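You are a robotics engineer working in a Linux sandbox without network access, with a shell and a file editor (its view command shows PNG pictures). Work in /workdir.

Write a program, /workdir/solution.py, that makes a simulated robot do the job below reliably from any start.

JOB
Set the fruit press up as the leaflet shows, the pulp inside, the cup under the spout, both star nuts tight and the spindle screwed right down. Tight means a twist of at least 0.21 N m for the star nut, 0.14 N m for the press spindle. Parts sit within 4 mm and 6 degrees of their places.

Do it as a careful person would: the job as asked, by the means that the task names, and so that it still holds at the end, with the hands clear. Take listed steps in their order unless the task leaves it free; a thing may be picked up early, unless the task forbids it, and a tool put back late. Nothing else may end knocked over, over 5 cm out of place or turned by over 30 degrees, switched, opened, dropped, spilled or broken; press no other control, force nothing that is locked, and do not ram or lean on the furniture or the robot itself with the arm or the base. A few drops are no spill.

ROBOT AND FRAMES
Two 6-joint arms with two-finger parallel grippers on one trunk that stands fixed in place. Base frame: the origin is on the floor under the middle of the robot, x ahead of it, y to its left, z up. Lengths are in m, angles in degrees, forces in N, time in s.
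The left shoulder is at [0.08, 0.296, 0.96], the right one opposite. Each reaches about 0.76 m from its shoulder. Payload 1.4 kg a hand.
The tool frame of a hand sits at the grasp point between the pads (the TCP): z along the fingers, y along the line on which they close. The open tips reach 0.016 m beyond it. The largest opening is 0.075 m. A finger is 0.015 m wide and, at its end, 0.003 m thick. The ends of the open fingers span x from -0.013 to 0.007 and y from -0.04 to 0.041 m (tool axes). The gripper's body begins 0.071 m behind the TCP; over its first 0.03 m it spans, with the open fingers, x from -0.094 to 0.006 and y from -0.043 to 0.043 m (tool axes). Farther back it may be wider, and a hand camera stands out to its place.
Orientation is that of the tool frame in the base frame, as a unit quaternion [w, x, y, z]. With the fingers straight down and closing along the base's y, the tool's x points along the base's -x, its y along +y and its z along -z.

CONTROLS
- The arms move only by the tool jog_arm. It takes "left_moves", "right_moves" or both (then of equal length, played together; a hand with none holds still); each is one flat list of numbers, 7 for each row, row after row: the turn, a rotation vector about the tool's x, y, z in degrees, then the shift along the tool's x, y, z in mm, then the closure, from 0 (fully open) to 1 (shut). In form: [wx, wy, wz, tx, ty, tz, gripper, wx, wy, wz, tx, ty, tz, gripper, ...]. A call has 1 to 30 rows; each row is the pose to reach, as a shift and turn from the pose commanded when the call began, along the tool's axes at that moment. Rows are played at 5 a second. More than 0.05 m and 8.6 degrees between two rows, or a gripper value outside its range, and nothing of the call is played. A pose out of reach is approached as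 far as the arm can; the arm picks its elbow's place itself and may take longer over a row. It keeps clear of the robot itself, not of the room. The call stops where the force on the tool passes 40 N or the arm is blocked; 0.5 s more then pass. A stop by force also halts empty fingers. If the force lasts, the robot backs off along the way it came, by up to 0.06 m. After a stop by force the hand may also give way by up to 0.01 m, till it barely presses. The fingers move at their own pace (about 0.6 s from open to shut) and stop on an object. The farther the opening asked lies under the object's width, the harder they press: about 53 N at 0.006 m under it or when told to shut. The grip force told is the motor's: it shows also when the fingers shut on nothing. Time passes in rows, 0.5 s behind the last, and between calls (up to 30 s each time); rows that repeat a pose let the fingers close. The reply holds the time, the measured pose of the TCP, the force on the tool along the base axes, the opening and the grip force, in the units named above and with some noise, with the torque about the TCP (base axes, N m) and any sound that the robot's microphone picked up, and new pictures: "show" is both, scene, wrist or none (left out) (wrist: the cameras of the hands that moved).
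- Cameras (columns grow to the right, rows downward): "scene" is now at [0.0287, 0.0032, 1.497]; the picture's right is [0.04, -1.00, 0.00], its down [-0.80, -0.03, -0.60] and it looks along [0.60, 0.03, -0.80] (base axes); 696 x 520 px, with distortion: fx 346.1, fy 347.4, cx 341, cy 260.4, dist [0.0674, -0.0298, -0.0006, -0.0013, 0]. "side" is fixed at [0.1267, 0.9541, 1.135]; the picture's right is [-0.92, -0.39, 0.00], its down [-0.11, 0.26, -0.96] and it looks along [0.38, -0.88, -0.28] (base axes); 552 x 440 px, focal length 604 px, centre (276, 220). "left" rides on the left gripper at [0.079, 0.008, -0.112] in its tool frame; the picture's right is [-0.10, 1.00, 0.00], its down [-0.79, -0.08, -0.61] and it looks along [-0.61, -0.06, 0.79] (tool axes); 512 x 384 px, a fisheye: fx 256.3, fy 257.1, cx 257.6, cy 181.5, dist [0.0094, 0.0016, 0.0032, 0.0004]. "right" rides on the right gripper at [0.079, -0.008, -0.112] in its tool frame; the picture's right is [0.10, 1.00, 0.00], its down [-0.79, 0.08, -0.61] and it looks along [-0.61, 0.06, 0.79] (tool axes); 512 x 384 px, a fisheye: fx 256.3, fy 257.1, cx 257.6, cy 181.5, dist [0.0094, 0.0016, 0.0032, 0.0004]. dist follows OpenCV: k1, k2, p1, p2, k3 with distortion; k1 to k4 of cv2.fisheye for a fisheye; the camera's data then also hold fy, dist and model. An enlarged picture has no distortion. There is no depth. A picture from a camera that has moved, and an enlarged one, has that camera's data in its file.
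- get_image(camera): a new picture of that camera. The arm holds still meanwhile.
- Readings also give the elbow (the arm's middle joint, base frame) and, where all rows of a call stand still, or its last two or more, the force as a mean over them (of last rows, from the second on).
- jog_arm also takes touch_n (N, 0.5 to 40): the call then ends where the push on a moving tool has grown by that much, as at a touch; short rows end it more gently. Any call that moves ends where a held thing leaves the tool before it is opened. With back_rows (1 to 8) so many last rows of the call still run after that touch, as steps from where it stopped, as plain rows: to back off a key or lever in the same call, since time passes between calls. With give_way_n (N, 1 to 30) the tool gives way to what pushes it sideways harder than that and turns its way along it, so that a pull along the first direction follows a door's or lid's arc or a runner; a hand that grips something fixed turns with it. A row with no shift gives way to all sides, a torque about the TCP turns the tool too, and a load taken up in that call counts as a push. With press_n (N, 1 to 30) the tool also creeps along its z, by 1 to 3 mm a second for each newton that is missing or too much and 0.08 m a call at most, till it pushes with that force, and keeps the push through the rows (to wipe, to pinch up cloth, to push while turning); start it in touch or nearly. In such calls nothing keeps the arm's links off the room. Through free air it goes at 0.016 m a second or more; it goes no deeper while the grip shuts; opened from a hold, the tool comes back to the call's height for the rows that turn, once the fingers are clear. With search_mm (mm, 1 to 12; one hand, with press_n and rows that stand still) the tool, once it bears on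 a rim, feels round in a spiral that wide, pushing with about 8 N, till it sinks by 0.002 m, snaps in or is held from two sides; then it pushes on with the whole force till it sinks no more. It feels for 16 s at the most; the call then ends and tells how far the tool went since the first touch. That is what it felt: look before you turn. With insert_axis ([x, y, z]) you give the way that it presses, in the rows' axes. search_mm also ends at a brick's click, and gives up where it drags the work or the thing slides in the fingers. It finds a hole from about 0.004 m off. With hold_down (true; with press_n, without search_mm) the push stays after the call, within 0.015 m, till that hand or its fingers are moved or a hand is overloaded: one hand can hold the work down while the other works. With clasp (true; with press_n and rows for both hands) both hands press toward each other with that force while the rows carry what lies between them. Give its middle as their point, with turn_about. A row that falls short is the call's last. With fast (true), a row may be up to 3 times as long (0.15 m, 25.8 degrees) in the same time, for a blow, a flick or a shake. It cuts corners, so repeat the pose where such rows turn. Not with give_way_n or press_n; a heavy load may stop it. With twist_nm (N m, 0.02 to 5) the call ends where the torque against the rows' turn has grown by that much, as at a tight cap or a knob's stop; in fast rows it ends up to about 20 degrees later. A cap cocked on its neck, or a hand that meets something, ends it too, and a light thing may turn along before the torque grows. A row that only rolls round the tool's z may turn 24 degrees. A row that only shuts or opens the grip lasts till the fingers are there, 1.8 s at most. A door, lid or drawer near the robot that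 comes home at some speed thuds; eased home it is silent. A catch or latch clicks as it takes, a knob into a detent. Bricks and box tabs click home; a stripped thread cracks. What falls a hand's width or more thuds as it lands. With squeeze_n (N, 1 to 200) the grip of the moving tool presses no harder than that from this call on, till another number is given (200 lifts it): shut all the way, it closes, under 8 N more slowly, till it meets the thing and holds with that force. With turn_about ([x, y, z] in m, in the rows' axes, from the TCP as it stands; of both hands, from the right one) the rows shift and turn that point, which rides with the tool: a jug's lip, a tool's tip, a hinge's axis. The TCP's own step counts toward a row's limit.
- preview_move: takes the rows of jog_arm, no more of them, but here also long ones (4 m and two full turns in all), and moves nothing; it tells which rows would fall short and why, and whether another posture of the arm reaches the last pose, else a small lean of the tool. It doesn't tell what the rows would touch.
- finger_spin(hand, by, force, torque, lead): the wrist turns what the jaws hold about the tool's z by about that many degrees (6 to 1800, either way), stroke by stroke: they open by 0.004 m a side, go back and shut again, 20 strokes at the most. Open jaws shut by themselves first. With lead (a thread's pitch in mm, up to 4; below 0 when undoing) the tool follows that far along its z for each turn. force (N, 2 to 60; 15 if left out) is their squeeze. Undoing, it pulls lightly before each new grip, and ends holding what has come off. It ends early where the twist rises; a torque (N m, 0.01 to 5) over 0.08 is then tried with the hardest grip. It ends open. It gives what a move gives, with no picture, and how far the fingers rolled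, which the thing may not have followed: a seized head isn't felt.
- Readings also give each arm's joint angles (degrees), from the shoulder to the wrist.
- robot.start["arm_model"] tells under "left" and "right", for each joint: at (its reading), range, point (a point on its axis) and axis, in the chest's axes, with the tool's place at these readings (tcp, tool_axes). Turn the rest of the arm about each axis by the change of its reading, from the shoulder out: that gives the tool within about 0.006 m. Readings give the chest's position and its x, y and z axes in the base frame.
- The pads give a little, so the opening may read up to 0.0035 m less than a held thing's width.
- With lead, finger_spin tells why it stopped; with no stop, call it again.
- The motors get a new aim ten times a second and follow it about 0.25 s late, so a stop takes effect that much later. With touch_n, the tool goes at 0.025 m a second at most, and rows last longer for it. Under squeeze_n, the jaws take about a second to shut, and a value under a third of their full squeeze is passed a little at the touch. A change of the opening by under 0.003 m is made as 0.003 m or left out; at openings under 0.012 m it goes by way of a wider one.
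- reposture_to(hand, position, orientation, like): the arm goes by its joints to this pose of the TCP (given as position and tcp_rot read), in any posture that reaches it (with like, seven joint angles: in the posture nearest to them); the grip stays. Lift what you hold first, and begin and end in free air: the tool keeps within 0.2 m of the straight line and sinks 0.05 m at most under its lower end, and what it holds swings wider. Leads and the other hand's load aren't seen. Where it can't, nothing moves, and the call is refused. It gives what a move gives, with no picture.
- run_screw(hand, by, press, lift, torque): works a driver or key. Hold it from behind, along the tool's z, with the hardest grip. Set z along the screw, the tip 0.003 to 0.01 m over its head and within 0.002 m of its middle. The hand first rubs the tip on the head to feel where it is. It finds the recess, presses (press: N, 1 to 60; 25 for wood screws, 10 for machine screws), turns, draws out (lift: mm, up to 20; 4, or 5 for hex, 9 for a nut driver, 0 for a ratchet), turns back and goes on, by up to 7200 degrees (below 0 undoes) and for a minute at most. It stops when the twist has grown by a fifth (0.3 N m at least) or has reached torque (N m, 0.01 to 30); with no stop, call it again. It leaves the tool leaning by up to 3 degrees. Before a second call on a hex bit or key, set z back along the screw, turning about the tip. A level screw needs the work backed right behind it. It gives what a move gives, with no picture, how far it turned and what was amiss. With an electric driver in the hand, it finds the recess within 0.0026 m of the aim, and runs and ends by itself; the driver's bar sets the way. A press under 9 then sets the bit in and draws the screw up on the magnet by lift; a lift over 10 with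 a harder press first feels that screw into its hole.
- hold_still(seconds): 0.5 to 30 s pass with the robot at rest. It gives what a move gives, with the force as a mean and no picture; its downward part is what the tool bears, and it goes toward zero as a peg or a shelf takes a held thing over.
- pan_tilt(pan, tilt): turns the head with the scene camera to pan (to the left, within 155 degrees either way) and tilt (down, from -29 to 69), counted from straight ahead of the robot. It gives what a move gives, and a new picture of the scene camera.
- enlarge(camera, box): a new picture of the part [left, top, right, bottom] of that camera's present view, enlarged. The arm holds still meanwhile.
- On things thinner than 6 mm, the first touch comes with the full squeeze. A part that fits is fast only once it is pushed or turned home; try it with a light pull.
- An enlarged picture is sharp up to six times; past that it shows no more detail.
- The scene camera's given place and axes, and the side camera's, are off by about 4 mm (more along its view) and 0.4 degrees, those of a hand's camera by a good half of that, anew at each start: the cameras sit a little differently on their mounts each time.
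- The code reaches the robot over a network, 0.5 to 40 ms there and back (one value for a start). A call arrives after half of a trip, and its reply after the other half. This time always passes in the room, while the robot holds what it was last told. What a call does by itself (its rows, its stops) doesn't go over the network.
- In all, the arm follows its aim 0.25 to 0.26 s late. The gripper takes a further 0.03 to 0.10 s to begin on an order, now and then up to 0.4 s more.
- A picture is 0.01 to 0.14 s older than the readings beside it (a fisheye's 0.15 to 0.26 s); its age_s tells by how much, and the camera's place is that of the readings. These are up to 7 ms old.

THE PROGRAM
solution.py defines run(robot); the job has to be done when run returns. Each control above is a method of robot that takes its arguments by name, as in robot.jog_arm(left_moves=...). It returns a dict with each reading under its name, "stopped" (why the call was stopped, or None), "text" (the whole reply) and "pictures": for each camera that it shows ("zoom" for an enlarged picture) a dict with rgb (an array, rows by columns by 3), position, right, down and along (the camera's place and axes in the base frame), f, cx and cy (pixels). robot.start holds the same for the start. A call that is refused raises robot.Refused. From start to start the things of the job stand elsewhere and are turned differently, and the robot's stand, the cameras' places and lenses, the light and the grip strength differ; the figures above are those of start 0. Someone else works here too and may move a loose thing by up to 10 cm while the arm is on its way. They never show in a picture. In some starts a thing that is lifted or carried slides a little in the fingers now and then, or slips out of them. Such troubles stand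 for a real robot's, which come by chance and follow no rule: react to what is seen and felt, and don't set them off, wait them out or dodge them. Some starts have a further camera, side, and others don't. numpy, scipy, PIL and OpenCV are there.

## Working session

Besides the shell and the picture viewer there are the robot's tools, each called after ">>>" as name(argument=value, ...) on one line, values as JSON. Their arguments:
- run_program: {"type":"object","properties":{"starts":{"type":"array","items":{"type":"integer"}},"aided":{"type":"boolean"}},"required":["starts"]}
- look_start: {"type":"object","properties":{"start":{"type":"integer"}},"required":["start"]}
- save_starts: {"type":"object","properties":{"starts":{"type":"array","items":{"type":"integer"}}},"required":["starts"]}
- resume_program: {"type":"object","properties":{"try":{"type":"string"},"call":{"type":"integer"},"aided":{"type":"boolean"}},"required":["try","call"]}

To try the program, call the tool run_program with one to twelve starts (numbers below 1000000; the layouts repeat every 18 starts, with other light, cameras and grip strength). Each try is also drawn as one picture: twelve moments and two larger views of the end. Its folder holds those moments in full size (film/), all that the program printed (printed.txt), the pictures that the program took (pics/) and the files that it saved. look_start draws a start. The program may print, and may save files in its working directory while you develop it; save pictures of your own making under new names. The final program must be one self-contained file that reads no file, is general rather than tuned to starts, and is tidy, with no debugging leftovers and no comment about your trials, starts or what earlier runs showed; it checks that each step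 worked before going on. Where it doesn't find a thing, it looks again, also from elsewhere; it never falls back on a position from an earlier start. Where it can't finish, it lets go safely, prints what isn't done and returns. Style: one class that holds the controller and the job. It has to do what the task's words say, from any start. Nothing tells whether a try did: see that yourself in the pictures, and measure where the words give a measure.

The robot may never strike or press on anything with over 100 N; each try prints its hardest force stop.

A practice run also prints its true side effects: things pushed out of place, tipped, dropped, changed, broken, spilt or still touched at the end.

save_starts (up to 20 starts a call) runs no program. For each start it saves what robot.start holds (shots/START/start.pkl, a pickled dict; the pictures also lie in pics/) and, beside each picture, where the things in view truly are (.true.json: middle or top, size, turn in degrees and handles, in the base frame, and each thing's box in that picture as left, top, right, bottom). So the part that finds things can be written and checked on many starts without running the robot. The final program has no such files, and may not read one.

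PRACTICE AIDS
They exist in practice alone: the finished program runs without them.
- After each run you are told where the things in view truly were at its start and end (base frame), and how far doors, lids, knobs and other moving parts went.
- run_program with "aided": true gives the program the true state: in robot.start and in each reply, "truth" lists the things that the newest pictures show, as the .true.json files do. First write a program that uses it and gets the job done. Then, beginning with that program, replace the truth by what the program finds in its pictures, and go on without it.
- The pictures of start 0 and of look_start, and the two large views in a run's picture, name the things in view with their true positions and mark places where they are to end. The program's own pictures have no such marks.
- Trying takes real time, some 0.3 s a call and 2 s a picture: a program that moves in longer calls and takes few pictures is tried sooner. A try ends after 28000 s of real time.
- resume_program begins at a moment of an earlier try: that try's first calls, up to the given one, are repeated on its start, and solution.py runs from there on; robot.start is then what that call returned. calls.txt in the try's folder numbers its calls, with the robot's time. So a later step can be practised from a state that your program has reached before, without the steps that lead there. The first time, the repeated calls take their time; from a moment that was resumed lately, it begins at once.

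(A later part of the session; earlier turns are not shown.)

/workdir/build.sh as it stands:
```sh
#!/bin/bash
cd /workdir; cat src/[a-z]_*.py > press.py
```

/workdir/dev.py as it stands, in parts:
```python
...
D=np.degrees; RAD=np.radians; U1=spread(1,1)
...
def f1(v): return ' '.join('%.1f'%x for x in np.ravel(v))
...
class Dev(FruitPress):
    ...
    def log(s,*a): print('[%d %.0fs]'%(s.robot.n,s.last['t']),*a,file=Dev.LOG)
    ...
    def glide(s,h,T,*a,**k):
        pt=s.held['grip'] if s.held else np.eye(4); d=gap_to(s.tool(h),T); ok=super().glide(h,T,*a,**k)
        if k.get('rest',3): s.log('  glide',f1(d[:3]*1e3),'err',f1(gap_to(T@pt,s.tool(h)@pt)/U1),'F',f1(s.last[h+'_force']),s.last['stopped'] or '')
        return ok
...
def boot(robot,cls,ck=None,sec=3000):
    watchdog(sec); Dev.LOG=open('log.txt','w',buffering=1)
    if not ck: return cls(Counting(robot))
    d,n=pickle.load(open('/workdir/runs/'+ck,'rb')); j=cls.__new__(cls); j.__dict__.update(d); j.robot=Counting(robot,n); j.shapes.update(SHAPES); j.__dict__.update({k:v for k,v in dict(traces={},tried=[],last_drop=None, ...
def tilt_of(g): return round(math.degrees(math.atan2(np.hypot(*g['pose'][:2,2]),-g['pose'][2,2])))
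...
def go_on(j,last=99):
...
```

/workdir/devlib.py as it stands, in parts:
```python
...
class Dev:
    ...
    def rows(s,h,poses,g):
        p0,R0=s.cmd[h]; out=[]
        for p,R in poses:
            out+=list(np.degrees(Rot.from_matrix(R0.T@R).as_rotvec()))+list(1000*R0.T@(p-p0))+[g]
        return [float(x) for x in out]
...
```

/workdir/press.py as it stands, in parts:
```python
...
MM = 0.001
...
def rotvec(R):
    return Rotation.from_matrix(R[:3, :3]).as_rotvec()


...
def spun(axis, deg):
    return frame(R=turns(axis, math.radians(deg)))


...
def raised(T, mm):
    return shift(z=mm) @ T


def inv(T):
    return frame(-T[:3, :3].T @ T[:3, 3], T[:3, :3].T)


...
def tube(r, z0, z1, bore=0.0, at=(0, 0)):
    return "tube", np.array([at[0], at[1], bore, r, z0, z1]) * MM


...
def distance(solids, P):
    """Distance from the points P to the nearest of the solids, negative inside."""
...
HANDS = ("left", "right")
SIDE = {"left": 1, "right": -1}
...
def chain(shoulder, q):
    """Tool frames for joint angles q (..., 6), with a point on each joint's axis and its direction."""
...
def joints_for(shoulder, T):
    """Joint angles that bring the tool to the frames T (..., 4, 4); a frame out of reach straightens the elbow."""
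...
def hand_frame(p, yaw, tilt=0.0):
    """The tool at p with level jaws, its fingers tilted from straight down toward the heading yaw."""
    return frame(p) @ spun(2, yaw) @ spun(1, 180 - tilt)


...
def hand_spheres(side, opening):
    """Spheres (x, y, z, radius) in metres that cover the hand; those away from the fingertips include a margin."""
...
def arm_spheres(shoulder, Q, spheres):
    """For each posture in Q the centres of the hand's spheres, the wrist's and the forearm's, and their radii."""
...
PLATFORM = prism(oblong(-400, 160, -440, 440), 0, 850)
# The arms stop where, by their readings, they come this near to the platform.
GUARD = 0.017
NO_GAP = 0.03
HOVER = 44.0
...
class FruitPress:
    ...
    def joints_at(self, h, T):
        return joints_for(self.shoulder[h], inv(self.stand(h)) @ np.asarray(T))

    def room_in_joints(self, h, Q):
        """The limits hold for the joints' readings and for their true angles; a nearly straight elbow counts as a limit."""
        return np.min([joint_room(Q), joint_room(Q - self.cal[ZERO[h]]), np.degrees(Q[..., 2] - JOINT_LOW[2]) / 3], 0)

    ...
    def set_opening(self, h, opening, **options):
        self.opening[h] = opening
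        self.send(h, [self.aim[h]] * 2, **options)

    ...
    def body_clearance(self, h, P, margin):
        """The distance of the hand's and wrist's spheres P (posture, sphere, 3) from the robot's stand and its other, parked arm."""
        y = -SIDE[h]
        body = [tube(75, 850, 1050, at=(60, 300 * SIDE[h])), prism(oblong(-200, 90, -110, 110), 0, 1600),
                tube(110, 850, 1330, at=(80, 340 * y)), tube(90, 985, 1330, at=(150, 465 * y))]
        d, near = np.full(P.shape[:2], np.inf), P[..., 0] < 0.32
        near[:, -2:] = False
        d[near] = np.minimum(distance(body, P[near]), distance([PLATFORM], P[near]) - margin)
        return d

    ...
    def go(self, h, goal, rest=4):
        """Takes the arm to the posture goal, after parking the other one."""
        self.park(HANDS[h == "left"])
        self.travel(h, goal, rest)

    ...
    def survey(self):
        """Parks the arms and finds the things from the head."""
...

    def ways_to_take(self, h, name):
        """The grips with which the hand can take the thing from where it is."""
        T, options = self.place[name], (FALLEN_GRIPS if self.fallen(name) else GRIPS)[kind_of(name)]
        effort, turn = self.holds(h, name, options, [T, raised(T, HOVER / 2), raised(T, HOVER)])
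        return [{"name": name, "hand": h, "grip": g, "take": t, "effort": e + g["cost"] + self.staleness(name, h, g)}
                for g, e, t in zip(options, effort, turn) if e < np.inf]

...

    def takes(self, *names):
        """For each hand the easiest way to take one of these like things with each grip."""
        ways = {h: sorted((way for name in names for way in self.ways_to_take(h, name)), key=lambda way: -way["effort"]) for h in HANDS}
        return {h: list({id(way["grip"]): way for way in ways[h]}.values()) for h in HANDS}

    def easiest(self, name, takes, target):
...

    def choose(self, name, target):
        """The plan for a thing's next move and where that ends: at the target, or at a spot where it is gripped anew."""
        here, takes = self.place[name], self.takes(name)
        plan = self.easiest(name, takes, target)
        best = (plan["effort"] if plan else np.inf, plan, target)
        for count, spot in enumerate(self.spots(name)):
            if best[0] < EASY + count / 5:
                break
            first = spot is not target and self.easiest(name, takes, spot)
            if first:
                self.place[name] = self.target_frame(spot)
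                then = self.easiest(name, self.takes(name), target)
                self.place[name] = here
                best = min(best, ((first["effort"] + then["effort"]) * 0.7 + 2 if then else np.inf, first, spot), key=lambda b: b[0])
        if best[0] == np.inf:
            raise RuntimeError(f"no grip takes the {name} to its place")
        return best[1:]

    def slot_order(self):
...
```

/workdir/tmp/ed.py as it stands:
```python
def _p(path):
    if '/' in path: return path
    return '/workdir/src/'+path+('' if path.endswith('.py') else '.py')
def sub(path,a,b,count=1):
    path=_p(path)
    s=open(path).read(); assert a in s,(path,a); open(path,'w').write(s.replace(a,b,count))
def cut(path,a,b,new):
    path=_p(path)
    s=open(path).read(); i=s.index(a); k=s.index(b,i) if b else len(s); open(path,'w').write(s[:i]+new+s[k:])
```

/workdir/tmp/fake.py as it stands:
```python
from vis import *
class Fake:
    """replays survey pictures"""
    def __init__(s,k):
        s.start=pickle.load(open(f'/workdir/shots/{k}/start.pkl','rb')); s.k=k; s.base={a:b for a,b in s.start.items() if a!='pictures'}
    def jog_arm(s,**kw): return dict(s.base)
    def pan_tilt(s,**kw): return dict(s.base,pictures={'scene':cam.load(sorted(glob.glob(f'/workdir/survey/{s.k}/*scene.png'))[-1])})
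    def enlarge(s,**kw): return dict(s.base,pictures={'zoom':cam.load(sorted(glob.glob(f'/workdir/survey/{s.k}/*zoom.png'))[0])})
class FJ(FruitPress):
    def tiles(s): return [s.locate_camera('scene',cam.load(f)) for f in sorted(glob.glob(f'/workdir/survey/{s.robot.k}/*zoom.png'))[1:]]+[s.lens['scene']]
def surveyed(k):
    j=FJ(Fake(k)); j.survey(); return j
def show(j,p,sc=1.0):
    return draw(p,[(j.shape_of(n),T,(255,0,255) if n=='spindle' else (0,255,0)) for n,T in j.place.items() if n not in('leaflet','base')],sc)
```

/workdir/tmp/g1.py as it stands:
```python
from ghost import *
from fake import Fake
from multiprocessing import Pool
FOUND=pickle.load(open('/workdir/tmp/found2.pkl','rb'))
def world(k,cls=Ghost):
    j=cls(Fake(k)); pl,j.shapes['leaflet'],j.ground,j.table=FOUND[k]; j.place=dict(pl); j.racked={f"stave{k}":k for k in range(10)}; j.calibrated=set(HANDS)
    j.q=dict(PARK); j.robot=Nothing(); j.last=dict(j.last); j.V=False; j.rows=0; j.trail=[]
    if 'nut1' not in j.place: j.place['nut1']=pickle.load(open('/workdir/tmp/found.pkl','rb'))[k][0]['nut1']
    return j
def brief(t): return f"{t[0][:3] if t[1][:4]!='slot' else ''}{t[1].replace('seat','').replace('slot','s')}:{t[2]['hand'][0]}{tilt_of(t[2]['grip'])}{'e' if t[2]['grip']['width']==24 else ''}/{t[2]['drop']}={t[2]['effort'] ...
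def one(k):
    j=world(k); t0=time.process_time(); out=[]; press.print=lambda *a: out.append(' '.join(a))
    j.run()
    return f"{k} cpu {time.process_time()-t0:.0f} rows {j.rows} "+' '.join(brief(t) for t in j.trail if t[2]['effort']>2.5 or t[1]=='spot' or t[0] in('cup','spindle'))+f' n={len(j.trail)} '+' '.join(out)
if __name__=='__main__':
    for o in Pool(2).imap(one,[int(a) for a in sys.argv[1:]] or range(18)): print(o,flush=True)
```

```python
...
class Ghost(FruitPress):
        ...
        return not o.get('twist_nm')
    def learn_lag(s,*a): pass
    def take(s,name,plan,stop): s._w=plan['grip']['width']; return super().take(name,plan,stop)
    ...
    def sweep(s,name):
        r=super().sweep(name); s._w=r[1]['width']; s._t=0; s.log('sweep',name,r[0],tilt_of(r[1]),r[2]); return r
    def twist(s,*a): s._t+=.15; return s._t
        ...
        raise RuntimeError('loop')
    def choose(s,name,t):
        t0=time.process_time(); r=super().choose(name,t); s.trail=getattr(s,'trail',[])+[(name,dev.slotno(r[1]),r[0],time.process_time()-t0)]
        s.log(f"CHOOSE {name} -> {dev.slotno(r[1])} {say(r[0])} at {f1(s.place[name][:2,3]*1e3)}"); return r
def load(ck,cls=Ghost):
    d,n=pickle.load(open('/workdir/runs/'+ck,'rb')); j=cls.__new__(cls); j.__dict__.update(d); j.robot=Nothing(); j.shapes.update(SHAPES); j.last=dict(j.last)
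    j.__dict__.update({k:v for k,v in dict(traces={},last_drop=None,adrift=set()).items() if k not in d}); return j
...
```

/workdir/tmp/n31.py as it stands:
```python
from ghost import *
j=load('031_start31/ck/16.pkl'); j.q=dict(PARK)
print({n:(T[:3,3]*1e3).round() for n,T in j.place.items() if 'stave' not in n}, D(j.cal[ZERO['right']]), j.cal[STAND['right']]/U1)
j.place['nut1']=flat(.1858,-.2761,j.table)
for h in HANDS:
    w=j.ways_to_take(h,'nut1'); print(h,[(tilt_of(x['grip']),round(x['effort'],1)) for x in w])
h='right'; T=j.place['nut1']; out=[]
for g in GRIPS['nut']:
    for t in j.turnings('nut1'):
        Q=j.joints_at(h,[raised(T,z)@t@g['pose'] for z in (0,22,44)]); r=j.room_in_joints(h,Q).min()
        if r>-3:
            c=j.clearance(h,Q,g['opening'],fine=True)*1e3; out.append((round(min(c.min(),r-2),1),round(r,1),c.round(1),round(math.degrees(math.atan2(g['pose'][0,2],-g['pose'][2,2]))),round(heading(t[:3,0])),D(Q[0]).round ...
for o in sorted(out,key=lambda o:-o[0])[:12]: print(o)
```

View /workdir/tmp/m.png

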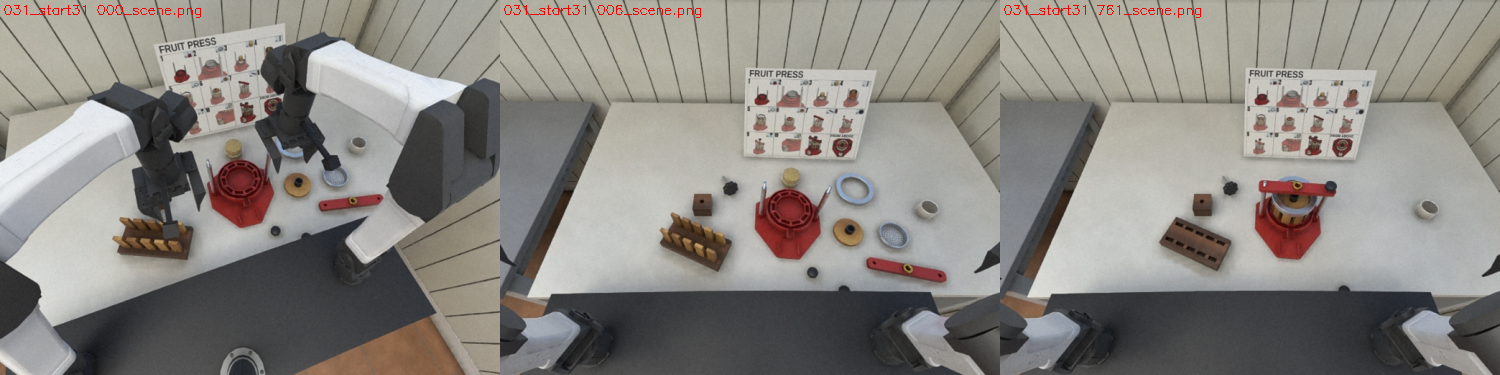

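```bash
cd /workdir; cat > solution.py <<'EOF'
import sys; sys.path.insert(0,'/workdir')
from dev import *
def run(robot):
    j=boot(robot,Dev,None,1500); j.survey(); out=[]; h='right'
    j.go(h,j.joints_at(h,hand_frame((.25,-.29,.9),0,-10))); j.set_opening(h,45)
    O=inv(chain(j.shoulder[h],j.aim[h])[0]); n=0
    for _ in range(3000):
        x,y,z,yaw,tilt,roll=j.random.uniform((.175,-.36,.745,-50,-40,-10),(.22,-.2,.80,50,5,10))
        T=hand_frame((x,y,z),yaw,tilt)@spun(0,roll); q=j.joints_at(h,T)
        if j.room_in_joints(h,q)<3: continue
        P=arm_spheres(j.shoulder[h],q[None],hand_spheres(-1,45)); c=(j.body_clearance(h,P[0],GUARD)-P[1]).min()
        if not -.035<c<.004: continue
        M=O@T; r=robot.preview_move(right_moves=np.r_[D(rotvec(M)),M[:3,3]/MM,.4].tolist())
        out.append((T,c,r['text'])); n+=1
        if n>=260: break
    pickle.dump(out,open('pv.pkl','wb'))
EOF
```

```text
(no output)
```

>>> run_program(starts=[31])

```text
start 31: the program ran to its end; ended at 56 s after 275 calls; force stops 0; side effects: none; picture: runs/037_start31/film.png
truly, at the start (base frame, m): press base middle [0.379, -0.142, 0.838], turned -94.0 degrees; oak stave middle [0.325, 0.216, 0.791], turned -114.0 degrees; oak stave middle [0.31, 0.183, 0.791], turned -114.0 degrees; oak stave middle [0.296, 0.151, 0.791], turned -114.0 degrees; oak stave middle [0.281, 0.118, 0.791], turned -114.0 degrees; oak stave middle [0.266, 0.085, 0.791], turned -114.0 degrees; oak stave middle [0.372, 0.195, 0.791], turned -114.0 degrees; oak stave middle [0.358, 0.162, 0.791], turned -114.0 degrees; oak stave middle [0.343, 0.129, 0.791], turned -114.0 degrees; oak stave middle [0.328, 0.096, 0.791], turned -114.0 degrees; oak stave middle [0.313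, 0.064, 0.791], turned -114.0 degrees; strainer dish middle [0.346, -0.459, 0.749], turned -90.0 degrees; apple pulp parcel middle [0.55, -0.167, 0.767], turned 39.0 degrees; top hoop middle [0.517, -0.385, 0.748], turned -106.0 degrees; pressing plate middle [0.358, -0.328, 0.757], turned -88.0 degrees; cross beam middle [0.244, -0.462, 0.752], turned -101.0 degrees
truly, at the end (base frame, m): press base middle [0.379, -0.142, 0.838], turned -94.0 degrees; oak stave middle [0.325, 0.216, 0.791], turned -114.0 degrees; oak stave middle [0.31, 0.183, 0.791], turned -114.0 degrees; oak stave middle [0.296, 0.151, 0.791], turned -114.0 degrees; oak stave middle [0.281, 0.118, 0.791], turned -114.0 degrees; oak stave middle [0.266, 0.085, 0.791], turned -114.0 degrees; oak stave middle [0.372, 0.195, 0.791], turned -114.0 degrees; oak stave middle [0.358, 0.162, 0.791], turned -114.0 degrees; oak stave middle [0.343, 0.129, 0.791], turned -114.0 degrees; oak stave middle [0.328, 0.096, 0.791], turned -114.0 degrees; oak stave middle [0.313, 0.064, 0.791], turned -114.0 degrees; strainer dish middle [0.346, -0.459, 0.749], turned -90.0 degrees; apple pulp parcel middle [0.55, -0.167, 0.767], turned 39.0 degrees; top hoop middle [0.517, -0.385, 0.748], turned -106.0 degrees; pressing plate middle [0.358, -0.328, 0.757], turned -88.0 degrees; cross beam middle [0.244, -0.462, 0.752], turned -101.0 degrees
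```

```bash
cd /workdir; cat > tmp/pv.py <<'EOF'
from ghost import *
import collections,re
O=pickle.load(open('/workdir/runs/037_start31/pv.pkl','rb'))
print(collections.Counter(re.sub(r'-?[\d.]+','#',o[2])[:330] for o in O).most_common(6))
sh=np.array([.06,-.3,.96]); S=hand_spheres(-1,45); rows=[]
for T,c,t in O:
    P,R=arm_spheres(sh,joints_for(sh,T)[None],S); P=P[0]
    dp=distance([PLATFORM],P)-R; dt=distance([tube(75,850,1050,at=(60,-300))],P)-R; dt[-2:]=1
    ok='short' not in t
    rows.append((ok,dp.min()*1e3,dt.min()*1e3,dp.argmin(),dt.argmin()))
A=np.array(rows); print(len(S))
for name,col,other,lim in (('platform',1,2,5),('tube',2,1,18)):
    B=A[A[:,other]>lim]; B=B[np.argsort(B[:,col])]; print(name,' '.join(f"{r[col]:.0f}{'+' if r[0] else '-'}" for r in B))
EOF
cd tmp; python pv.py
```

```text
[('every row is in reach', 200), ("right hand would fall short: row # (row #: the arm would meet the robot's body; short by # m and # degrees; no clear posture reaches the last pose from here; it does with the tool turned by [#, #, #] degrees about the base axes)", 43), ("right hand would fall short: row # (row #: the arm would meet the robot's body; short by # m and # degrees; no clear posture reaches the last pose from here)", 12), ("right hand would fall short: row # (row #: the arm would meet the robot's body; short by # m and # degrees; another posture of the arm reaches the last pose)", 5)]
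258
platform -15- -12- -10- -10- -9- -9- -8- -8- -8- -8+ -7- -6- -6+ -5+ -4- -4- -4- -4+ -4- -4- -3- -3+ -3+ -3+ -2+ -2- -2- -2+ -2- -1+ -1- -1+ -0+ 0+ 0- 0+ 1- 1+ 1- 2+ 2- 2+ 2+ 3+ 3+ 3+ 3+ 3+ 3+ 3+ 4+ 4+ 5+ 5+ 5+ 5+ 6+ 6+ 6+ 6+ 6+ 6+ 6+ 7+ 7+ 7+ 7+ 7+ 7+ 7+ 8+ 8+ 8+ 8+ 8+ 9+ 9+ 10+ 10+ 10+ 10+ 10+ 10+ 11+ 11+ 11+ 11+ 11+ 12+ 12+ 12+ 12+ 12+ 12+ 13+ 13+ 13+ 13+ 13+ 13+ 13+ 13+ 14+ 14+ 14+ 14+ 14+ 14+ 14+ 14+ 14+ 14+ 14+ 14+ 15+ 15+ 15+ 15+ 15+ 15+ 15+ 16+ 16+ 16+ 16+ 17+ 17+ 17+ 17+ 17+ 17+ 17+ 17+ 17+ 17+ 18+ 18+ 18+ 18+ 18+ 19+ 19+ 19+ 19+ 19+ 19+ 20+ 20+ 20+ 20+ 20+ 20+ 20+ 20+ 20+ 21+ 21+ 21+ 21+
tube -34- -28+ -27- -22+ -20+ -19+ -16+ -14+ -14+ -11+ -10+ -10+ -8+ -8+ -7+ -6+ -6+ -5+ -5+ -4+ -2+ -1+ 1+ 1+ 2+ 3+ 3+ 4+ 4+ 5+ 10+ 10+ 20+ 22+ 26+ 28+ 32+ 33+ 35+ 43+ 45+ 46+ 46+ 48+ 58+ 64+ 68+ 72+ 73+
```

```bash
cd /workdir; cat >> tmp/pv.py <<'EOF'
B=A[(A[:,2]>0)&(A[:,1]<6)]
for k in sorted(set(B[:,3])): print((S[int(k)]*1e3).round(),' '.join(f"{r[1]:.0f}{'+' if r[0] else '-'}" for r in sorted(B[B[:,3]==k],key=lambda r:r[1])))
B=A[(A[:,2]<0)&(A[:,1]>4)]
print(' '.join(f"{r[2]:.0f}{'+' if r[0] else '-'}({r[4]:.0f},{r[1]:.0f})" for r in sorted(B,key=lambda r:r[2])))
EOF
cd tmp; python pv.py | tail -n +5; grep -h "!!" ../runs/0[23]*/log.txt | grep -v twist | cut -d']' -f2 | cut -c1-110 | sort | uniq -c | sort -rn | head
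```

```text
[ 2. 24. 16.  2.] -9- -8- -8+ -4- -4- -4- -3+ -2+ -2- -2+ -2- -1+ -0+ 0+ 0+ 1- 2+ 2+ 3+ 3+ 3+ 3+ 4+ 5+ 5+ 6+
[  2. -24.  16.   2.] -10- -8- -6- -6+ -5+ -4+ -3- -3+ -3+ -3+ -1+ 0- 1+ 2+ 3+ 3+ 4+ 5+ 6+
[ 4. 25.  8.  2.] -1-
[ -1.  42. -58.   9.] -15- -6- 3+
[ -1. -42. -58.   9.] -12- 1- 5+
[ -1.  42. -66.  10.] -7- 6+
[ -1. -42. -66.  10.] -10- -9- -8- -4-
[  86.   -8. -121.   19.] -4- -2- 2- 6+
-34-(257,22) -32+(257,9) -31-(257,6) -28+(257,17) -28+(257,4) -28+(257,19) -27-(257,22) -26-(257,5) -25+(257,5) -25-(257,12) -24-(257,9) -24-(257,8) -23+(257,13) -22+(257,30) -22-(257,6) -21-(257,14) -20+(257,21) -19+(257,20) -19+(257,11) -18+(257,13) -18+(257,11) -17+(257,10) -17+(257,4) -16+(257,24) -15+(257,5) -14+(257,30) -14+(257,27) -11+(257,29) -11+(257,17) -10+(257,11) -10+(257,25) -10+(257,5) -10+(257,27) -8+(257,35) -8+(257,23) -8+(257,14) -7+(257,9) -7+(257,11) -7+(257,21) -6+(257,13) -6+(257,29) -6+(257,25) -6+(257,17) -5+(257,24) -5+(257,14) -5+(257,31) -4+(257,9) -4+(257,34) -3+(257,16) -3+(257,12) -3+(257,9) -2+(257,19) -2+(257,10) -1+(257,29) -1+(257,13) -0+(257,16)
     65    !! stopped in row 4 (right hand): the torque grew by the amount asked; the commanded pose is now the measur
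     25    !! stopped in row 4 (left hand): the torque grew by the amount asked; the commanded pose is now the measure
     24    !! stopped in row 3 (right hand): the torque grew by the amount asked; the commanded pose is now the measur
     13    !! stopped in row 5 (right hand): the torque grew by the amount asked; the commanded pose is now the measur
      9    !! stopped in row 9 (left hand): the torque grew by the amount asked; the commanded pose is now the measure
      8    !! stopped in row 8 (left hand): the torque grew by the amount asked; the commanded pose is now the measure
      7    !! stopped in row 9 (right hand): the torque grew by the amount asked; the commanded pose is now the measur
      7    !! stopped in row 8 (right hand): the torque grew by the amount asked; the commanded pose is now the measur
      7    !! stopped in row 7 (right hand): the torque grew by the amount asked; the commanded pose is now the measur
      6    !! stopped in row 5 (left hand): the torque grew by the amount asked; the commanded pose is now the measure
```

```bash
cd /workdir; grep -H "!!" runs/0[123]*/log.txt | grep -v "torque grew" | cut -c1-330 | tail -22; grep -l GUARD old/src_0*/f_core.py
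```

```text
runs/023_start21/log.txt:[354 691s]   !! stopped in row 4 (right hand): the force on the tool passed its limit at 40 N (the readings are from after the stop); the commanded pose is now the measured one []
runs/023_start23/log.txt:[79 176s]   !! stopped in row 6 (left hand): the held thing left the tool; the commanded pose is now the measured one []
runs/023_start28/log.txt:[55 123s]   !! stopped in row 23 (right hand): the held thing left the tool; the commanded pose is now the measured one []
runs/024_start28/log.txt:[90 200s]   !! stopped in row 7 (left hand): the held thing left the tool; the commanded pose is now the measured one []
runs/024_start35/log.txt:[779 1552s]   !! stopped in row 10 (right hand): the arm was blocked (hand on something outside); the commanded pose is now the measured one []
runs/024_start35/log.txt:[782 1557s]   !! stopped in row 5 (right hand): the arm was blocked (hand on something outside); the commanded pose is now the measured one []
runs/024_start35/log.txt:[790 1574s]   !! stopped in row 2 (right hand): the arm was blocked; the commanded pose is now the measured one []
runs/024_start35/log.txt:[802 1598s]   !! stopped in row 5 (right hand): the arm was blocked (hand on something outside); the commanded pose is now the measured one []
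runs/024_start35/log.txt:[884 1772s]   !! stopped in row 9 (right hand): the force on the tool passed its limit at 40 N (the readings are from after the stop); the commanded pose is now the measured one []
runs/024_start35/log.txt:[911 1829s]   !! stopped in row 9 (right hand): the force on the tool passed its limit at 40 N (the readings are from after the stop); the commanded pose is now the measured one []
runs/024_start35/log.txt:[939 1887s]   !! stopped in row 9 (right hand): the force on the tool passed its limit at 40 N (the readings are from after the stop); the commanded pose is now the measured one []
runs/031_start18/log.txt:[658 1181s]   !! stopped in row 6 (left hand): the held thing left the tool; the commanded pose is now the measured one []
runs/031_start28/log.txt:[793 1652s]   !! stopped in row 11 (right hand): the held thing left the tool; the commanded pose is now the measured one []
runs/031_start34/log.txt:[576 1072s]   !! stopped in row 6 (right hand): the held thing left the tool; the commanded pose is now the measured one []
runs/031_start34/log.txt:[886 1736s]   !! stopped in row 18 (right hand): the held thing left the tool; the commanded pose is now the measured one []
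runs/031_start35/log.txt:[937 2088s]   !! stopped in row 5 (right hand): the arm was blocked (hand on something outside); the commanded pose is now the measured one []
runs/031_start35/log.txt:[951 2119s]   !! stopped in row 5 (right hand): the arm was blocked (hand on something outside); the commanded pose is now the measured one []
runs/031_start35/log.txt:[954 2124s]   !! stopped in row 26 (right hand): the arm was blocked; the commanded pose is now the measured one []
runs/031_start35/log.txt:[974 2162s]   !! stopped in row 27 (right hand): the arm was blocked; the commanded pose is now the measured one []
runs/031_start35/log.txt:[999 2214s]   !! stopped in row 5 (right hand): the arm was blocked (hand on something outside); the commanded pose is now the measured one []
runs/031_start40/log.txt:[436 919s]   !! stopped in row 7 (right hand): the held thing left the tool; the commanded pose is now the measured one []
runs/034_start40/log.txt:[631 1256s]   !! stopped in row 2 (left hand): the held thing left the tool; the commanded pose is now the measured one []
old/src_030/f_core.py
old/src_035/f_core.py
```

```bash
cd /workdir; python - <<'EOF'
import sys; sys.path.insert(0,'/workdir/tmp')
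from ed import *
sub('f_core','tube(75, 850, 1050, at=(60, 300 * SIDE[h]))','tube(58, 850, 1050, at=(60, 300 * SIDE[h]))')
EOF
./build.sh; cd tmp; timeout 300 python n31.py | cut -c1-200 | head -9; cd ..; ls runs | grep -E "^02[5-9]"; for r in 026 027 028 029; do echo == $r; tail -n 6 runs/${r}_start25/log.txt | cut -c1-420; done
```

```text
{'base': array([ 412., -144.,  741.]), 'rack': array([319., 145., 742.]), 'block': array([447., 132., 741.]), 'cup': array([ 435., -586.,  741.]), 'leaflet': array([  3.,  -4., 741.]), 'spindle': arra
left []
right []
(np.float64(-13.3), np.float64(33.5), array([-13.3, -13.1, -12.8]), -18, 0, array([  6.,  25., 141.,  33.,   2.,   6.]), {'beam': -7.4, 'base': -4.4, 'rack': -4.4})
(np.float64(-13.4), np.float64(28.0), array([-13.4, -13.2, -12.9]), -12, 0, array([  6.,  19., 147.,  27.,   2.,   6.]), {'base': -8.2, 'rack': -8.2, 'block': -8.2})
(np.float64(-20.5), np.float64(37.4), array([-13. , -20.5, -20.5]), -24, 0, array([  6.,  31., 136.,  38.,   2.,   5.]), {'beam': -20.5, 'base': -4.2, 'rack': -4.2})
(np.float64(-21.3), np.float64(28.7), array([-21.3, -21.3, -15.5]), -36, 0, array([  5.,  43., 125.,  49.,   3.,   4.]), {'beam': -21.3, 'base': -8.0, 'nut0': -6.5})
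(np.float64(-22.6), np.float64(22.4), array([-22.6, -22.6, -22.6]), -6, 0, array([  7.,  13., 152.,  22.,   1.,   7.]), {'base': -22.6, 'rack': -22.6, 'block': -22.6})
(np.float64(-22.8), np.float64(24.0), array([-22.8, -22.8, -19.5]), -42, 0, array([  5.,  49., 119.,  55.,   3.,   3.]), {'beam': -22.8, 'nut0': -12.2, 'base': -10.9})
025_start25
026_start25
027_start25
028_start25
029_start25
== 026
[400 722s] CHOOSE stave7 -> slot8 right tilt 54 w 9 drop 0 via (0, 28, 36) effort 1.9 at 445.6 153.9
== 027
[400 722s] CHOOSE stave7 -> slot8 right tilt 54 w 9 drop 0 via (0, 28, 36) effort 1.9 at 445.6 153.9
== 028
[400 722s] CHOOSE stave7 -> slot8 right tilt 54 w 9 drop 0 via (0, 28, 36) effort 1.9 at 445.6 153.9
[444 797s]   glide 0.0 0.0 5.0 err 0.2 -0.4 -2.4 0.1 -0.0 -0.1 F -4.3 -2.2 -3.0 
[449 803s]   glide 0.0 0.0 25.0 err 0.0 -0.3 -13.7 -0.6 0.7 -0.0 F -4.4 -1.4 -3.8 
[454 809s]   glide 0.0 0.0 -30.0 err 0.7 0.8 3.3 0.2 -0.4 -0.0 F 1.5 0.7 3.2 
[459 814s]   glide 0.0 0.0 -15.0 err 0.1 -0.0 1.2 0.1 -0.1 -0.0 F 1.8 1.0 2.4 
== 029
[424 758s]   measure rack 0.94/0.85 1.5 3.3 0.8 0.4 0.1 -0.3
[426 759s]   measure rack 0.93/0.84 1.6 3.2 0.8 0.4 0.0 -0.3
[428 760s]   measure rack 0.95/0.86 1.6 3.2 0.8 0.4 0.1 -0.3
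[430 762s]   rest 2 0.0 -0.2 0.3 -0.3 0.0 -0.0 q 38.0 60.8 49.2 45.3 47.5 -47.4
[431 762s]   measure rack 0.89/0.81 1.5 3.3 0.8 0.4 0.0 -0.3
[433 763s]   measure rack 0.93/0.83 1.6 3.3 0.8 0.4 0.0 -0.3
```

```bash
cd /workdir; cat > solution.py <<'EOF'
import sys; sys.path.insert(0,'/workdir')
from dev import *
def run(robot):
    j=boot(robot,Dev,None,1500); j.survey(); h='right'; j.opening[h]=45
    for y,tilt,z in ((-.34,-20,.775),(-.22,-30,.83)):
        j.go(h,j.joints_at(h,hand_frame((.21,y,.86),0,tilt)))
        for x in np.arange(.2,.16,-.004):
            j.glide(h,hand_frame((x,y,z),0,tilt),free=False)
            P,R=arm_spheres(j.shoulder[h],j.q[h][None],hand_spheres(-1,45)); d=distance([PLATFORM],P[0])-R
            j.log('x',x,'read',f1(j.read[h][:3,3]*1e3),'clear %.1f'%(d.min()*1e3),d.argmin(),j.last['text'][:100].replace('\n',' ') if 'far as' in j.last['text'] or j.last['stopped'] else '')
        j.glide(h,hand_frame((.21,y,.86),0,tilt))
EOF
```

```text
(no output)
```

>>> run_program(starts=[31])

```text
start 31: the program ran to its end; ended at 86 s after 44 calls; force stops 0; side effects: none; picture: runs/038_start31/film.png
truly, at the start (base frame, m): press base middle [0.379, -0.142, 0.838], turned -94.0 degrees; oak stave middle [0.325, 0.216, 0.791], turned -114.0 degrees; oak stave middle [0.31, 0.183, 0.791], turned -114.0 degrees; oak stave middle [0.296, 0.151, 0.791], turned -114.0 degrees; oak stave middle [0.281, 0.118, 0.791], turned -114.0 degrees; oak stave middle [0.266, 0.085, 0.791], turned -114.0 degrees; oak stave middle [0.372, 0.195, 0.791], turned -114.0 degrees; oak stave middle [0.358, 0.162, 0.791], turned -114.0 degrees; oak stave middle [0.343, 0.129, 0.791], turned -114.0 degrees; oak stave middle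 [0.328, 0.096, 0.791], turned -114.0 degrees; oak stave middle [0.313, 0.064, 0.791], turned -114.0 degrees; strainer dish middle [0.346, -0.459, 0.749], turned -90.0 degrees; apple pulp parcel middle [0.55, -0.167, 0.767], turned 39.0 degrees; top hoop middle [0.517, -0.385, 0.748], turned -106.0 degrees; pressing plate middle [0.358, -0.328, 0.757], turned -88.0 degrees; cross beam middle [0.244, -0.462, 0.752], turned -101.0 degrees
truly, at the end (base frame, m): press base middle [0.379, -0.142, 0.838], turned -94.0 degrees; oak stave middle [0.325, 0.216, 0.791], turned -114.0 degrees; oak stave middle [0.31, 0.183, 0.791], turned -114.0 degrees; oak stave middle [0.296, 0.151, 0.791], turned -114.0 degrees; oak stave middle [0.281, 0.118, 0.791], turned -114.0 degrees; oak stave middle [0.266, 0.085, 0.791], turned -114.0 degrees; oak stave middle [0.372, 0.195, 0.791], turned -114.0 degrees; oak stave middle [0.358, 0.162, 0.791], turned -114.0 degrees; oak stave middle [0.343, 0.129, 0.791], turned -114.0 degrees; oak stave middle [0.328, 0.096, 0.791], turned -114.0 degrees; oak stave middle [0.313, 0.064, 0.791], turned -114.0 degrees; strainer dish middle [0.346, -0.459, 0.749], turned -90.0 degrees; apple pulp parcel middle [0.55, -0.167, 0.767], turned 39.0 degrees; top hoop middle [0.517, -0.385, 0.748], turned -106.0 degrees; pressing plate middle [0.358, -0.328, 0.757], turned -88.0 degrees; cross beam middle [0.244, -0.462, 0.752], turned -101.0 degrees
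```

```bash
cd /workdir; tail -n +8 runs/038_start31/log.txt | cut -c1-200
```

```text
[17 48s]   glide -4.0 -0.3 0.7 err -0.9 -0.3 -0.8 -0.1 0.3 -0.1 F 4.5 1.8 -3.9 
[17 48s] x 0.192 read 191.1 -340.3 774.2 clear 21.7 7 
[18 49s]   glide -3.1 0.3 0.8 err -0.2 0.5 -1.0 -0.1 0.2 -0.3 F 4.5 0.2 -2.9 
[18 49s] x 0.188 read 187.8 -339.5 774.0 clear 18.3 7 
[19 51s]   glide -3.8 -0.5 1.0 err -0.1 -0.3 -0.6 -0.2 0.3 -0.1 F 5.5 0.2 -3.1 
[19 51s] x 0.184 read 183.9 -340.3 774.4 clear 14.5 7 
[20 52s]   glide -3.9 0.3 0.6 err -0.3 1.0 -0.2 -0.0 0.1 -0.2 F 3.9 1.6 -3.3 
[20 52s] x 0.18 read 179.7 -339.0 774.8 clear 10.2 7 
[21 54s]   glide -3.7 -1.0 0.2 err -0.3 0.7 -0.5 -0.2 0.2 -0.1 F 4.6 0.7 -3.2 
[21 54s] x 0.176 read 175.7 -339.3 774.5 clear 6.3 7 
[22 55s]   glide -3.7 -0.7 0.5 err -0.5 0.1 -0.5 -0.0 0.0 -0.1 F 4.4 1.3 -2.4 
[22 55s] x 0.172 read 171.5 -339.9 774.5 clear 2.1 7 
[23 57s]   glide -3.5 -0.1 0.5 err 1.1 -1.0 -0.0 0.1 0.0 0.1 F 4.0 1.4 -1.4 
[23 57s] x 0.16799999999999998 read 169.1 -341.0 775.0 clear -0.3 6 
[24 58s]   glide -5.1 1.0 0.0 err -0.0 0.5 -1.0 0.0 0.0 0.2 F 4.1 -1.4 -3.2 
[24 58s] x 0.16399999999999998 read 164.0 -339.5 774.0 clear -5.4 6 
[25 60s]   glide -4.0 -0.5 1.0 err 2.0 0.4 -1.0 0.0 0.1 0.0 F 5.0 0.5 -3.9 
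[25 60s] x 0.15999999999999998 read 162.0 -339.6 774.0 clear -7.4 6 
[26 63s]   glide 48.0 -0.4 86.0 err 1.4 2.0 -1.0 0.2 0.6 0.1 F -2.6 -1.8 -4.0 
[28 69s]   fix_aim set()
[29 71s]   glide -9.9 0.6 -29.3 err 1.6 -1.2 -0.1 -0.1 -0.5 0.3 F 0.5 -1.8 3.0 
[29 71s] x 0.2 read 201.6 -221.2 829.9 clear 29.9 6 
[30 72s]   glide -5.6 1.2 0.1 err 0.7 -0.9 -0.1 -0.1 -0.3 0.0 F 3.7 0.5 -3.0 
[30 72s] x 0.196 read 196.7 -220.9 829.9 clear 25.1 6 
[31 74s]   glide -4.7 0.9 0.1 err 0.3 -0.9 -0.0 -0.1 -0.1 0.0 F 5.9 -0.5 -2.9 
[31 74s] x 0.192 read 192.3 -220.9 830.0 clear 20.6 6 
[32 76s]   glide -4.3 0.9 0.0 err 0.0 -0.6 -0.1 -0.1 0.0 0.1 F 5.1 -0.4 -2.6 
[32 76s] x 0.188 read 188.0 -220.6 829.9 clear 16.3 6 
[33 77s]   glide -4.0 0.6 0.1 err -0.2 -0.9 -0.6 0.0 -0.1 0.1 F 6.1 -0.1 -0.6 
[33 77s] x 0.184 read 183.8 -220.9 829.4 clear 12.1 6 
[34 79s]   glide -3.8 0.9 0.6 err 0.3 -0.7 -0.4 0.0 -0.1 0.1 F 5.8 0.1 -2.5 
[34 79s] x 0.18 read 180.3 -220.7 829.6 clear 8.6 6 
[35 80s]   glide -4.3 0.7 0.4 err 1.5 -0.4 -0.6 0.0 -0.1 0.1 F 5.7 0.2 -2.6 
[35 80s] x 0.176 read 177.5 -220.4 829.4 clear 5.8 6 
[37 81s]   fix_aim {'right'}
[37 81s]   glide -5.5 0.4 0.6 err 5.5 -0.4 -0.6 0.0 -0.1 0.1 F 5.7 -0.5 -2.9 
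[37 81s] x 0.172 read 177.5 -220.4 829.4 clear 5.8 6 t: 81.2 left_position: [0.1461, 0.4505, 1.0098] left_tcp_rot: [0.036, -0.496, 0.868, 0.018] left_for
[39 82s]   fix_aim {'right'}
[39 82s]   glide -9.5 0.4 0.6 err 9.4 -0.4 -0.6 0.0 -0.1 0.1 F 6.1 0.1 -2.1 
[39 82s] x 0.16799999999999998 read 177.4 -220.4 829.4 clear 5.7 6 t: 82.0 left_position: [0.1461, 0.4505, 1.0098] left_tcp_rot: [0.036, -0.496, 0.868, 0.018] left_for
[41 83s]   fix_aim {'right'}
[41 83s]   glide -13.4 0.4 0.6 err 13.4 -0.4 -0.6 0.0 -0.1 0.1 F 4.7 0.3 -2.4 
[41 83s] x 0.16399999999999998 read 177.4 -220.4 829.4 clear 5.7 6 t: 82.7 left_position: [0.1461, 0.4505, 1.0098] left_tcp_rot: [0.036, -0.496, 0.868, 0.018] left_for
[43 84s]   fix_aim {'right'}
[43 84s]   glide -17.4 0.4 0.6 err 17.3 -0.4 -0.6 0.0 -0.1 0.1 F 5.7 -0.3 -1.5 
[43 84s] x 0.15999999999999998 read 177.3 -220.4 829.4 clear 5.6 6 t: 83.5 left_position: [0.1461, 0.4505, 1.0098] left_tcp_rot: [0.036, -0.496, 0.868, 0.018] left_for
[44 86s]   glide 32.7 0.4 30.6 err -3.2 0.3 -1.1 0.2 -0.5 -0.5 F -4.7 0.2 -1.4 
```

```bash
cd /workdir; cat > tmp/e3.py <<'EOF'
import sys; sys.path.insert(0,'/workdir/tmp')
from ed import *
sub('f_core','GUARD = 0.017','GUARD = 0.011')
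sub('h_plan','''    def ways_to_take(self, h, name):''','''    def ways_to_take(self, h, name, grace):''')
sub('h_plan','[T, raised(T, HOVER / 2), raised(T, HOVER)])','[T, raised(T, HOVER / 2), raised(T, HOVER)], grace=grace)')
sub('h_plan','''        ways = {h: sorted((way for name in names for way in self.ways_to_take(h, name)), key=lambda way: -way["effort"]) for h in HANDS}
        return {h: list({id(way["grip"]): way for way in ways[h]}.values()) for h in HANDS}
''','''        ways = {h: sorted((way for name in names for way in self.ways_to_take(h, name, grace)), key=lambda way: -way["effort"]) for h in HANDS}
        return {h: list({id(way["grip"]): way for way in ways[h]}.values()) for h in HANDS}
''')
sub('h_plan','def takes(self, *names):','def takes(self, *names, grace=0.0):')
sub('h_plan','''        here, takes = self.place[name], self.takes(name)
''','''        here, takes = self.place[name], self.takes(name, grace=grace)
''')
sub('h_plan','def choose(self, name, target):','def choose(self, name, target, grace=0.0):')
sub('h_plan','''        if best[0] == np.inf:
            raise RuntimeError(f"no grip takes the {name} to its place")
        return best[1:]
''','''        if best[0] == np.inf and grace >= 4:
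            raise RuntimeError(f"no grip takes the {name} to its place")
        return best[1:] if best[0] < np.inf else self.choose(name, target, grace + 2)
''')
EOF
python tmp/e3.py; ./build.sh; sed -i 's/_wrap(.choose.,lambda s,r,name,t:/_wrap("choose",lambda s,r,name,t,*a:/' dev.py; sed -i 's/def choose(s,name,t):/def choose(s,name,t,*a):/; s/r=super().choose(name,t);/r=super().choose(name,t,*a);/' tmp/ghost.py; sed -i "s/j.ways_to_take(h,'nut1')/j.ways_to_take(h,'nut1',2)/" tmp/n31.py; echo "print(say(j.choose('nut1',STUDS[1])[0]))" >> tmp/n31.py; cd tmp; timeout 300 python n31.py | cut -c1-200 | sed -n '2,6p;16,$p'; timeout 560 python g1.py 1 2 3 4 5 6 7 8 9 10 11 12 13 14 15 16 17
```

```text
left []
right []
(np.float64(-5.3), np.float64(20.8), array([-5.3, -5.2, -5.1]), -48, -15, array([ -4.,  54., 115.,  59.,   9.,   8.]), {'base': -3.0, 'rack': -3.0, 'block': -3.0})
(np.float64(-6.9), np.float64(33.7), array([-6.9, -6.6, -6.3]), -18, 15, array([ 12.,  25., 141.,  33.,  -1.,  -3.]), {'base': -2.3, 'rack': -2.3, 'block': -2.3})
(np.float64(-7.4), np.float64(33.5), array([-7.4, -7.4, -7.4]), -18, 0, array([  6.,  25., 141.,  33.,   2.,   6.]), {'beam': -7.4, 'base': 1.7, 'rack': 1.7})
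CHOOSE nut1 -> seat right tilt 48 w 29 drop 0 via (0, 0, 25) effort 1.5 at 185.8 -276.1
CHOOSE nut1 -> seat right tilt 48 w 29 drop 0 via (0, 0, 25) effort 1.5 at 185.8 -276.1
CHOOSE nut1 -> seat right tilt 48 w 29 drop 0 via (0, 0, 25) effort 1.5 at 185.8 -276.1
right tilt 48 w 29 drop 0 via (0, 0, 25) effort 1.5
1 cpu 1 rows 36  n=1 Stopped: 'Nothing' object has no attribute 'reposture_to'. Not done: the strainer, the pulp, the staves, the hoop, the pressing plate, the cross beam, the first star nut, the second star nut, the spindle, the cup. The hands are not clear: 'Nothing' object has no attribute 'reposture_to'.
2 cpu 0 rows 60  n=1 Stopped: 'Nothing' object has no attribute 'reposture_to'. Not done: the strainer, the pulp, the staves, the hoop, the pressing plate, the cross beam, the first star nut, the second star nut, the spindle, the cup. The hands are not clear: 'Nothing' object has no attribute 'reposture_to'.
3 cpu 1 rows 55  n=1 Stopped: 'Nothing' object has no attribute 'reposture_to'. Not done: the strainer, the pulp, the staves, the hoop, the pressing plate, the cross beam, the first star nut, the second star nut, the spindle, the cup. The hands are not clear: 'Nothing' object has no attribute 'reposture_to'.
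4 cpu 1 rows 45  n=1 Stopped: 'Nothing' object has no attribute 'reposture_to'. Not done: the strainer, the pulp, the staves, the hoop, the pressing plate, the cross beam, the first star nut, the second star nut, the spindle, the cup. The hands are not clear: 'Nothing' object has no attribute 'reposture_to'.
5 cpu 1 rows 59  n=1 Stopped: 'Nothing' object has no attribute 'reposture_to'. Not done: the strainer, the pulp, the staves, the hoop, the pressing plate, the cross beam, the first star nut, the second star nut, the spindle, the cup. The hands are not clear: 'Nothing' object has no attribute 'reposture_to'.
6 cpu 1 rows 59  n=1 Stopped: 'Nothing' object has no attribute 'reposture_to'. Not done: the strainer, the pulp, the staves, the hoop, the pressing plate, the cross beam, the first star nut, the second star nut, the spindle, the cup. The hands are not clear: 'Nothing' object has no attribute 'reposture_to'.
7 cpu 1 rows 59  n=1 Stopped: 'Nothing' object has no attribute 'reposture_to'. Not done: the strainer, the pulp, the staves, the hoop, the pressing plate, the cross beam, the first star nut, the second star nut, the spindle, the cup. The hands are not clear: 'Nothing' object has no attribute 'reposture_to'.
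8 cpu 1 rows 59  n=1 Stopped: 'Nothing' object has no attribute 'reposture_to'. Not done: the strainer, the pulp, the staves, the hoop, the pressing plate, the cross beam, the first star nut, the second star nut, the spindle, the cup. The hands are not clear: 'Nothing' object has no attribute 'reposture_to'.
9 cpu 1 rows 59  n=1 Stopped: 'Nothing' object has no attribute 'reposture_to'. Not done: the strainer, the pulp, the staves, the hoop, the pressing plate, the cross beam, the first star nut, the second star nut, the spindle, the cup. The hands are not clear: 'Nothing' object has no attribute 'reposture_to'.
10 cpu 1 rows 47  n=1 Stopped: 'Nothing' object has no attribute 'reposture_to'. Not done: the strainer, the pulp, the staves, the hoop, the pressing plate, the cross beam, the first star nut, the second star nut, the spindle, the cup. The hands are not clear: 'Nothing' object has no attribute 'reposture_to'.
11 cpu 1 rows 55  n=1 Stopped: 'Nothing' object has no attribute 'reposture_to'. Not done: the strainer, the pulp, the staves, the hoop, the pressing plate, the cross beam, the first star nut, the second star nut, the spindle, the cup. The hands are not clear: 'Nothing' object has no attribute 'reposture_to'.
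12 cpu 1 rows 55  n=1 Stopped: 'Nothing' object has no attribute 'reposture_to'. Not done: the strainer, the pulp, the staves, the hoop, the pressing plate, the cross beam, the first star nut, the second star nut, the spindle, the cup. The hands are not clear: 'Nothing' object has no attribute 'reposture_to'.
13 cpu 1 rows 49  n=1 Stopped: 'Nothing' object has no attribute 'reposture_to'. Not done: the strainer, the pulp, the staves, the hoop, the pressing plate, the cross beam, the first star nut, the second star nut, the spindle, the cup. The hands are not clear: 'Nothing' object has no attribute 'reposture_to'.
14 cpu 1 rows 53  n=1 Stopped: 'Nothing' object has no attribute 'reposture_to'. Not done: the strainer, the pulp, the staves, the hoop, the pressing plate, the cross beam, the first star nut, the second star nut, the spindle, the cup. The hands are not clear: 'Nothing' object has no attribute 'reposture_to'.
15 cpu 0 rows 51  n=1 Stopped: 'Nothing' object has no attribute 'reposture_to'. Not done: the strainer, the pulp, the staves, the hoop, the pressing plate, the cross beam, the first star nut, the second star nut, the spindle, the cup. The hands are not clear: 'Nothing' object has no attribute 'reposture_to'.
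16 cpu 0 rows 52  n=1 Stopped: 'Nothing' object has no attribute 'reposture_to'. Not done: the strainer, the pulp, the staves, the hoop, the pressing plate, the cross beam, the first star nut, the second star nut, the spindle, the cup. The hands are not clear: 'Nothing' object has no attribute 'reposture_to'.
17 cpu 1 rows 55  n=1 Stopped: 'Nothing' object has no attribute 'reposture_to'. Not done: the strainer, the pulp, the staves, the hoop, the pressing plate, the cross beam, the first star nut, the second star nut, the spindle, the cup. The hands are not clear: 'Nothing' object has no attribute 'reposture_to'.
```

```bash
cd /workdir; sed -i 's/    def learn_lag(s,\*a): pass/    def learn_lag(s,*a): pass\n    def fix_aim(s,h): pass/' tmp/ghost.py; python - <<'EOF'
import re
s=open('/workdir/tmp/ghost.py').read()
s=s.replace("s.log('sweep',name,r[0],tilt_of(r[1]),r[2]); return r","s.log('sweep',name,r[0],tilt_of(r[1]),r[2]); s.sw=getattr(s,'sw','')+f' {r[0][0]}{tilt_of(r[1])}:{r[2][0]-r[2][2]:.0f}'; return r")
open('/workdir/tmp/ghost.py','w').write(s)
s=open('/workdir/tmp/g1.py').read()
s=s.replace("+f' n={len(j.trail)} '","+f' n={len(j.trail)} '+getattr(j,'sw','')+' '")
open('/workdir/tmp/g1.py','w').write(s)
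EOF
cd tmp; timeout 560 python g1.py 1 2 3 4 5 6 7 8 9 10 11 12 13 14 15 16 17 | cut -c1-250
```

```text
1 cpu 79 rows 5102 spi:l42/0=0.7 cup:r36/0=1.9 n=19  r12:172 r42:90 r42:135 The press is set up.
2 cpu 61 rows 6006 s4:r60e/11=3.4 s5:r60e/11=3.5 s6:l30/11=2.8 spi:l96/0=1.7 cup:r24/0=0.6 n=19  r36:142 l60:135 r54:135 The press is set up.
3 cpu 73 rows 5248 spi:l90/0=1.8 cup:r24/0=0.7 n=19  r18:158 l42:142 r30:135 The press is set up.
4 cpu 84 rows 5048 spi:l48/0=1.2 cup:r18/0=1.3 n=19  l24:150 l0:180 l18:158 The press is set up.
5 cpu 78 rows 5085 spi:l60/0=1.8 cup:r24/0=0.7 n=19  r6:180 r36:142 r24:142 The press is set up.
6 cpu 74 rows 5262 spi:l36/0=1.3 cup:r48/0=1.2 n=19  r12:172 l36:150 r30:135 The press is set up.
7 cpu 64 rows 5445 s5:r54e/11=3.3 spi:l90/0=3.2 cup:r48/0=0.8 n=19  r30:142 r42:112 r42:135 The press is set up.
8 cpu 70 rows 5478 spi:l48/0=1.0 cup:r42/0=0.9 n=19  r30:142 l30:150 l48:135 The press is set up.
9 cpu 69 rows 5650 s4:l30e/11=3.2 spi:l48/0=1.0 cup:r24/0=0.7 n=19  r48:135 l30:158 l48:142 The press is set up.
10 cpu 68 rows 5716 s5:r30e/0=2.5 s6:l30/11=2.6 spi:l54/0=1.0 cup:r24/0=0.6 n=19  r24:150 l54:135 r48:135 The press is set up.
11 cpu 74 rows 4933 spi:l90/0=2.9 cup:r48/0=1.4 n=19  r6:180 r30:150 r30:150 The press is set up.
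12 cpu 73 rows 5403 spi:l66/0=1.1 cup:r18/0=0.7 n=19  r30:135 l24:158 l48:142 The press is set up.
13 cpu 80 rows 4807 spi:r36/0=1.0 cup:r18/0=1.3 n=19  r0:180 r18:158 r18:165 The press is set up.
14 cpu 63 rows 5374 s5:r54e/11=3.3 spi:l90/0=2.9 cup:r24/0=0.7 n=19  r30:150 r42:112 r42:135 The press is set up.
```

```bash
cd /workdir; pgrep -af "g1.py" | head; ./build.sh; wc -l press.py; cat > solution.py <<'EOF'
import sys; sys.path.insert(0,'/workdir')
from dev import *
def run(robot): go_on(boot(robot,Dev,'031_start31/ck/16.pkl',3000))
EOF
```

```text
2110 press.py
```

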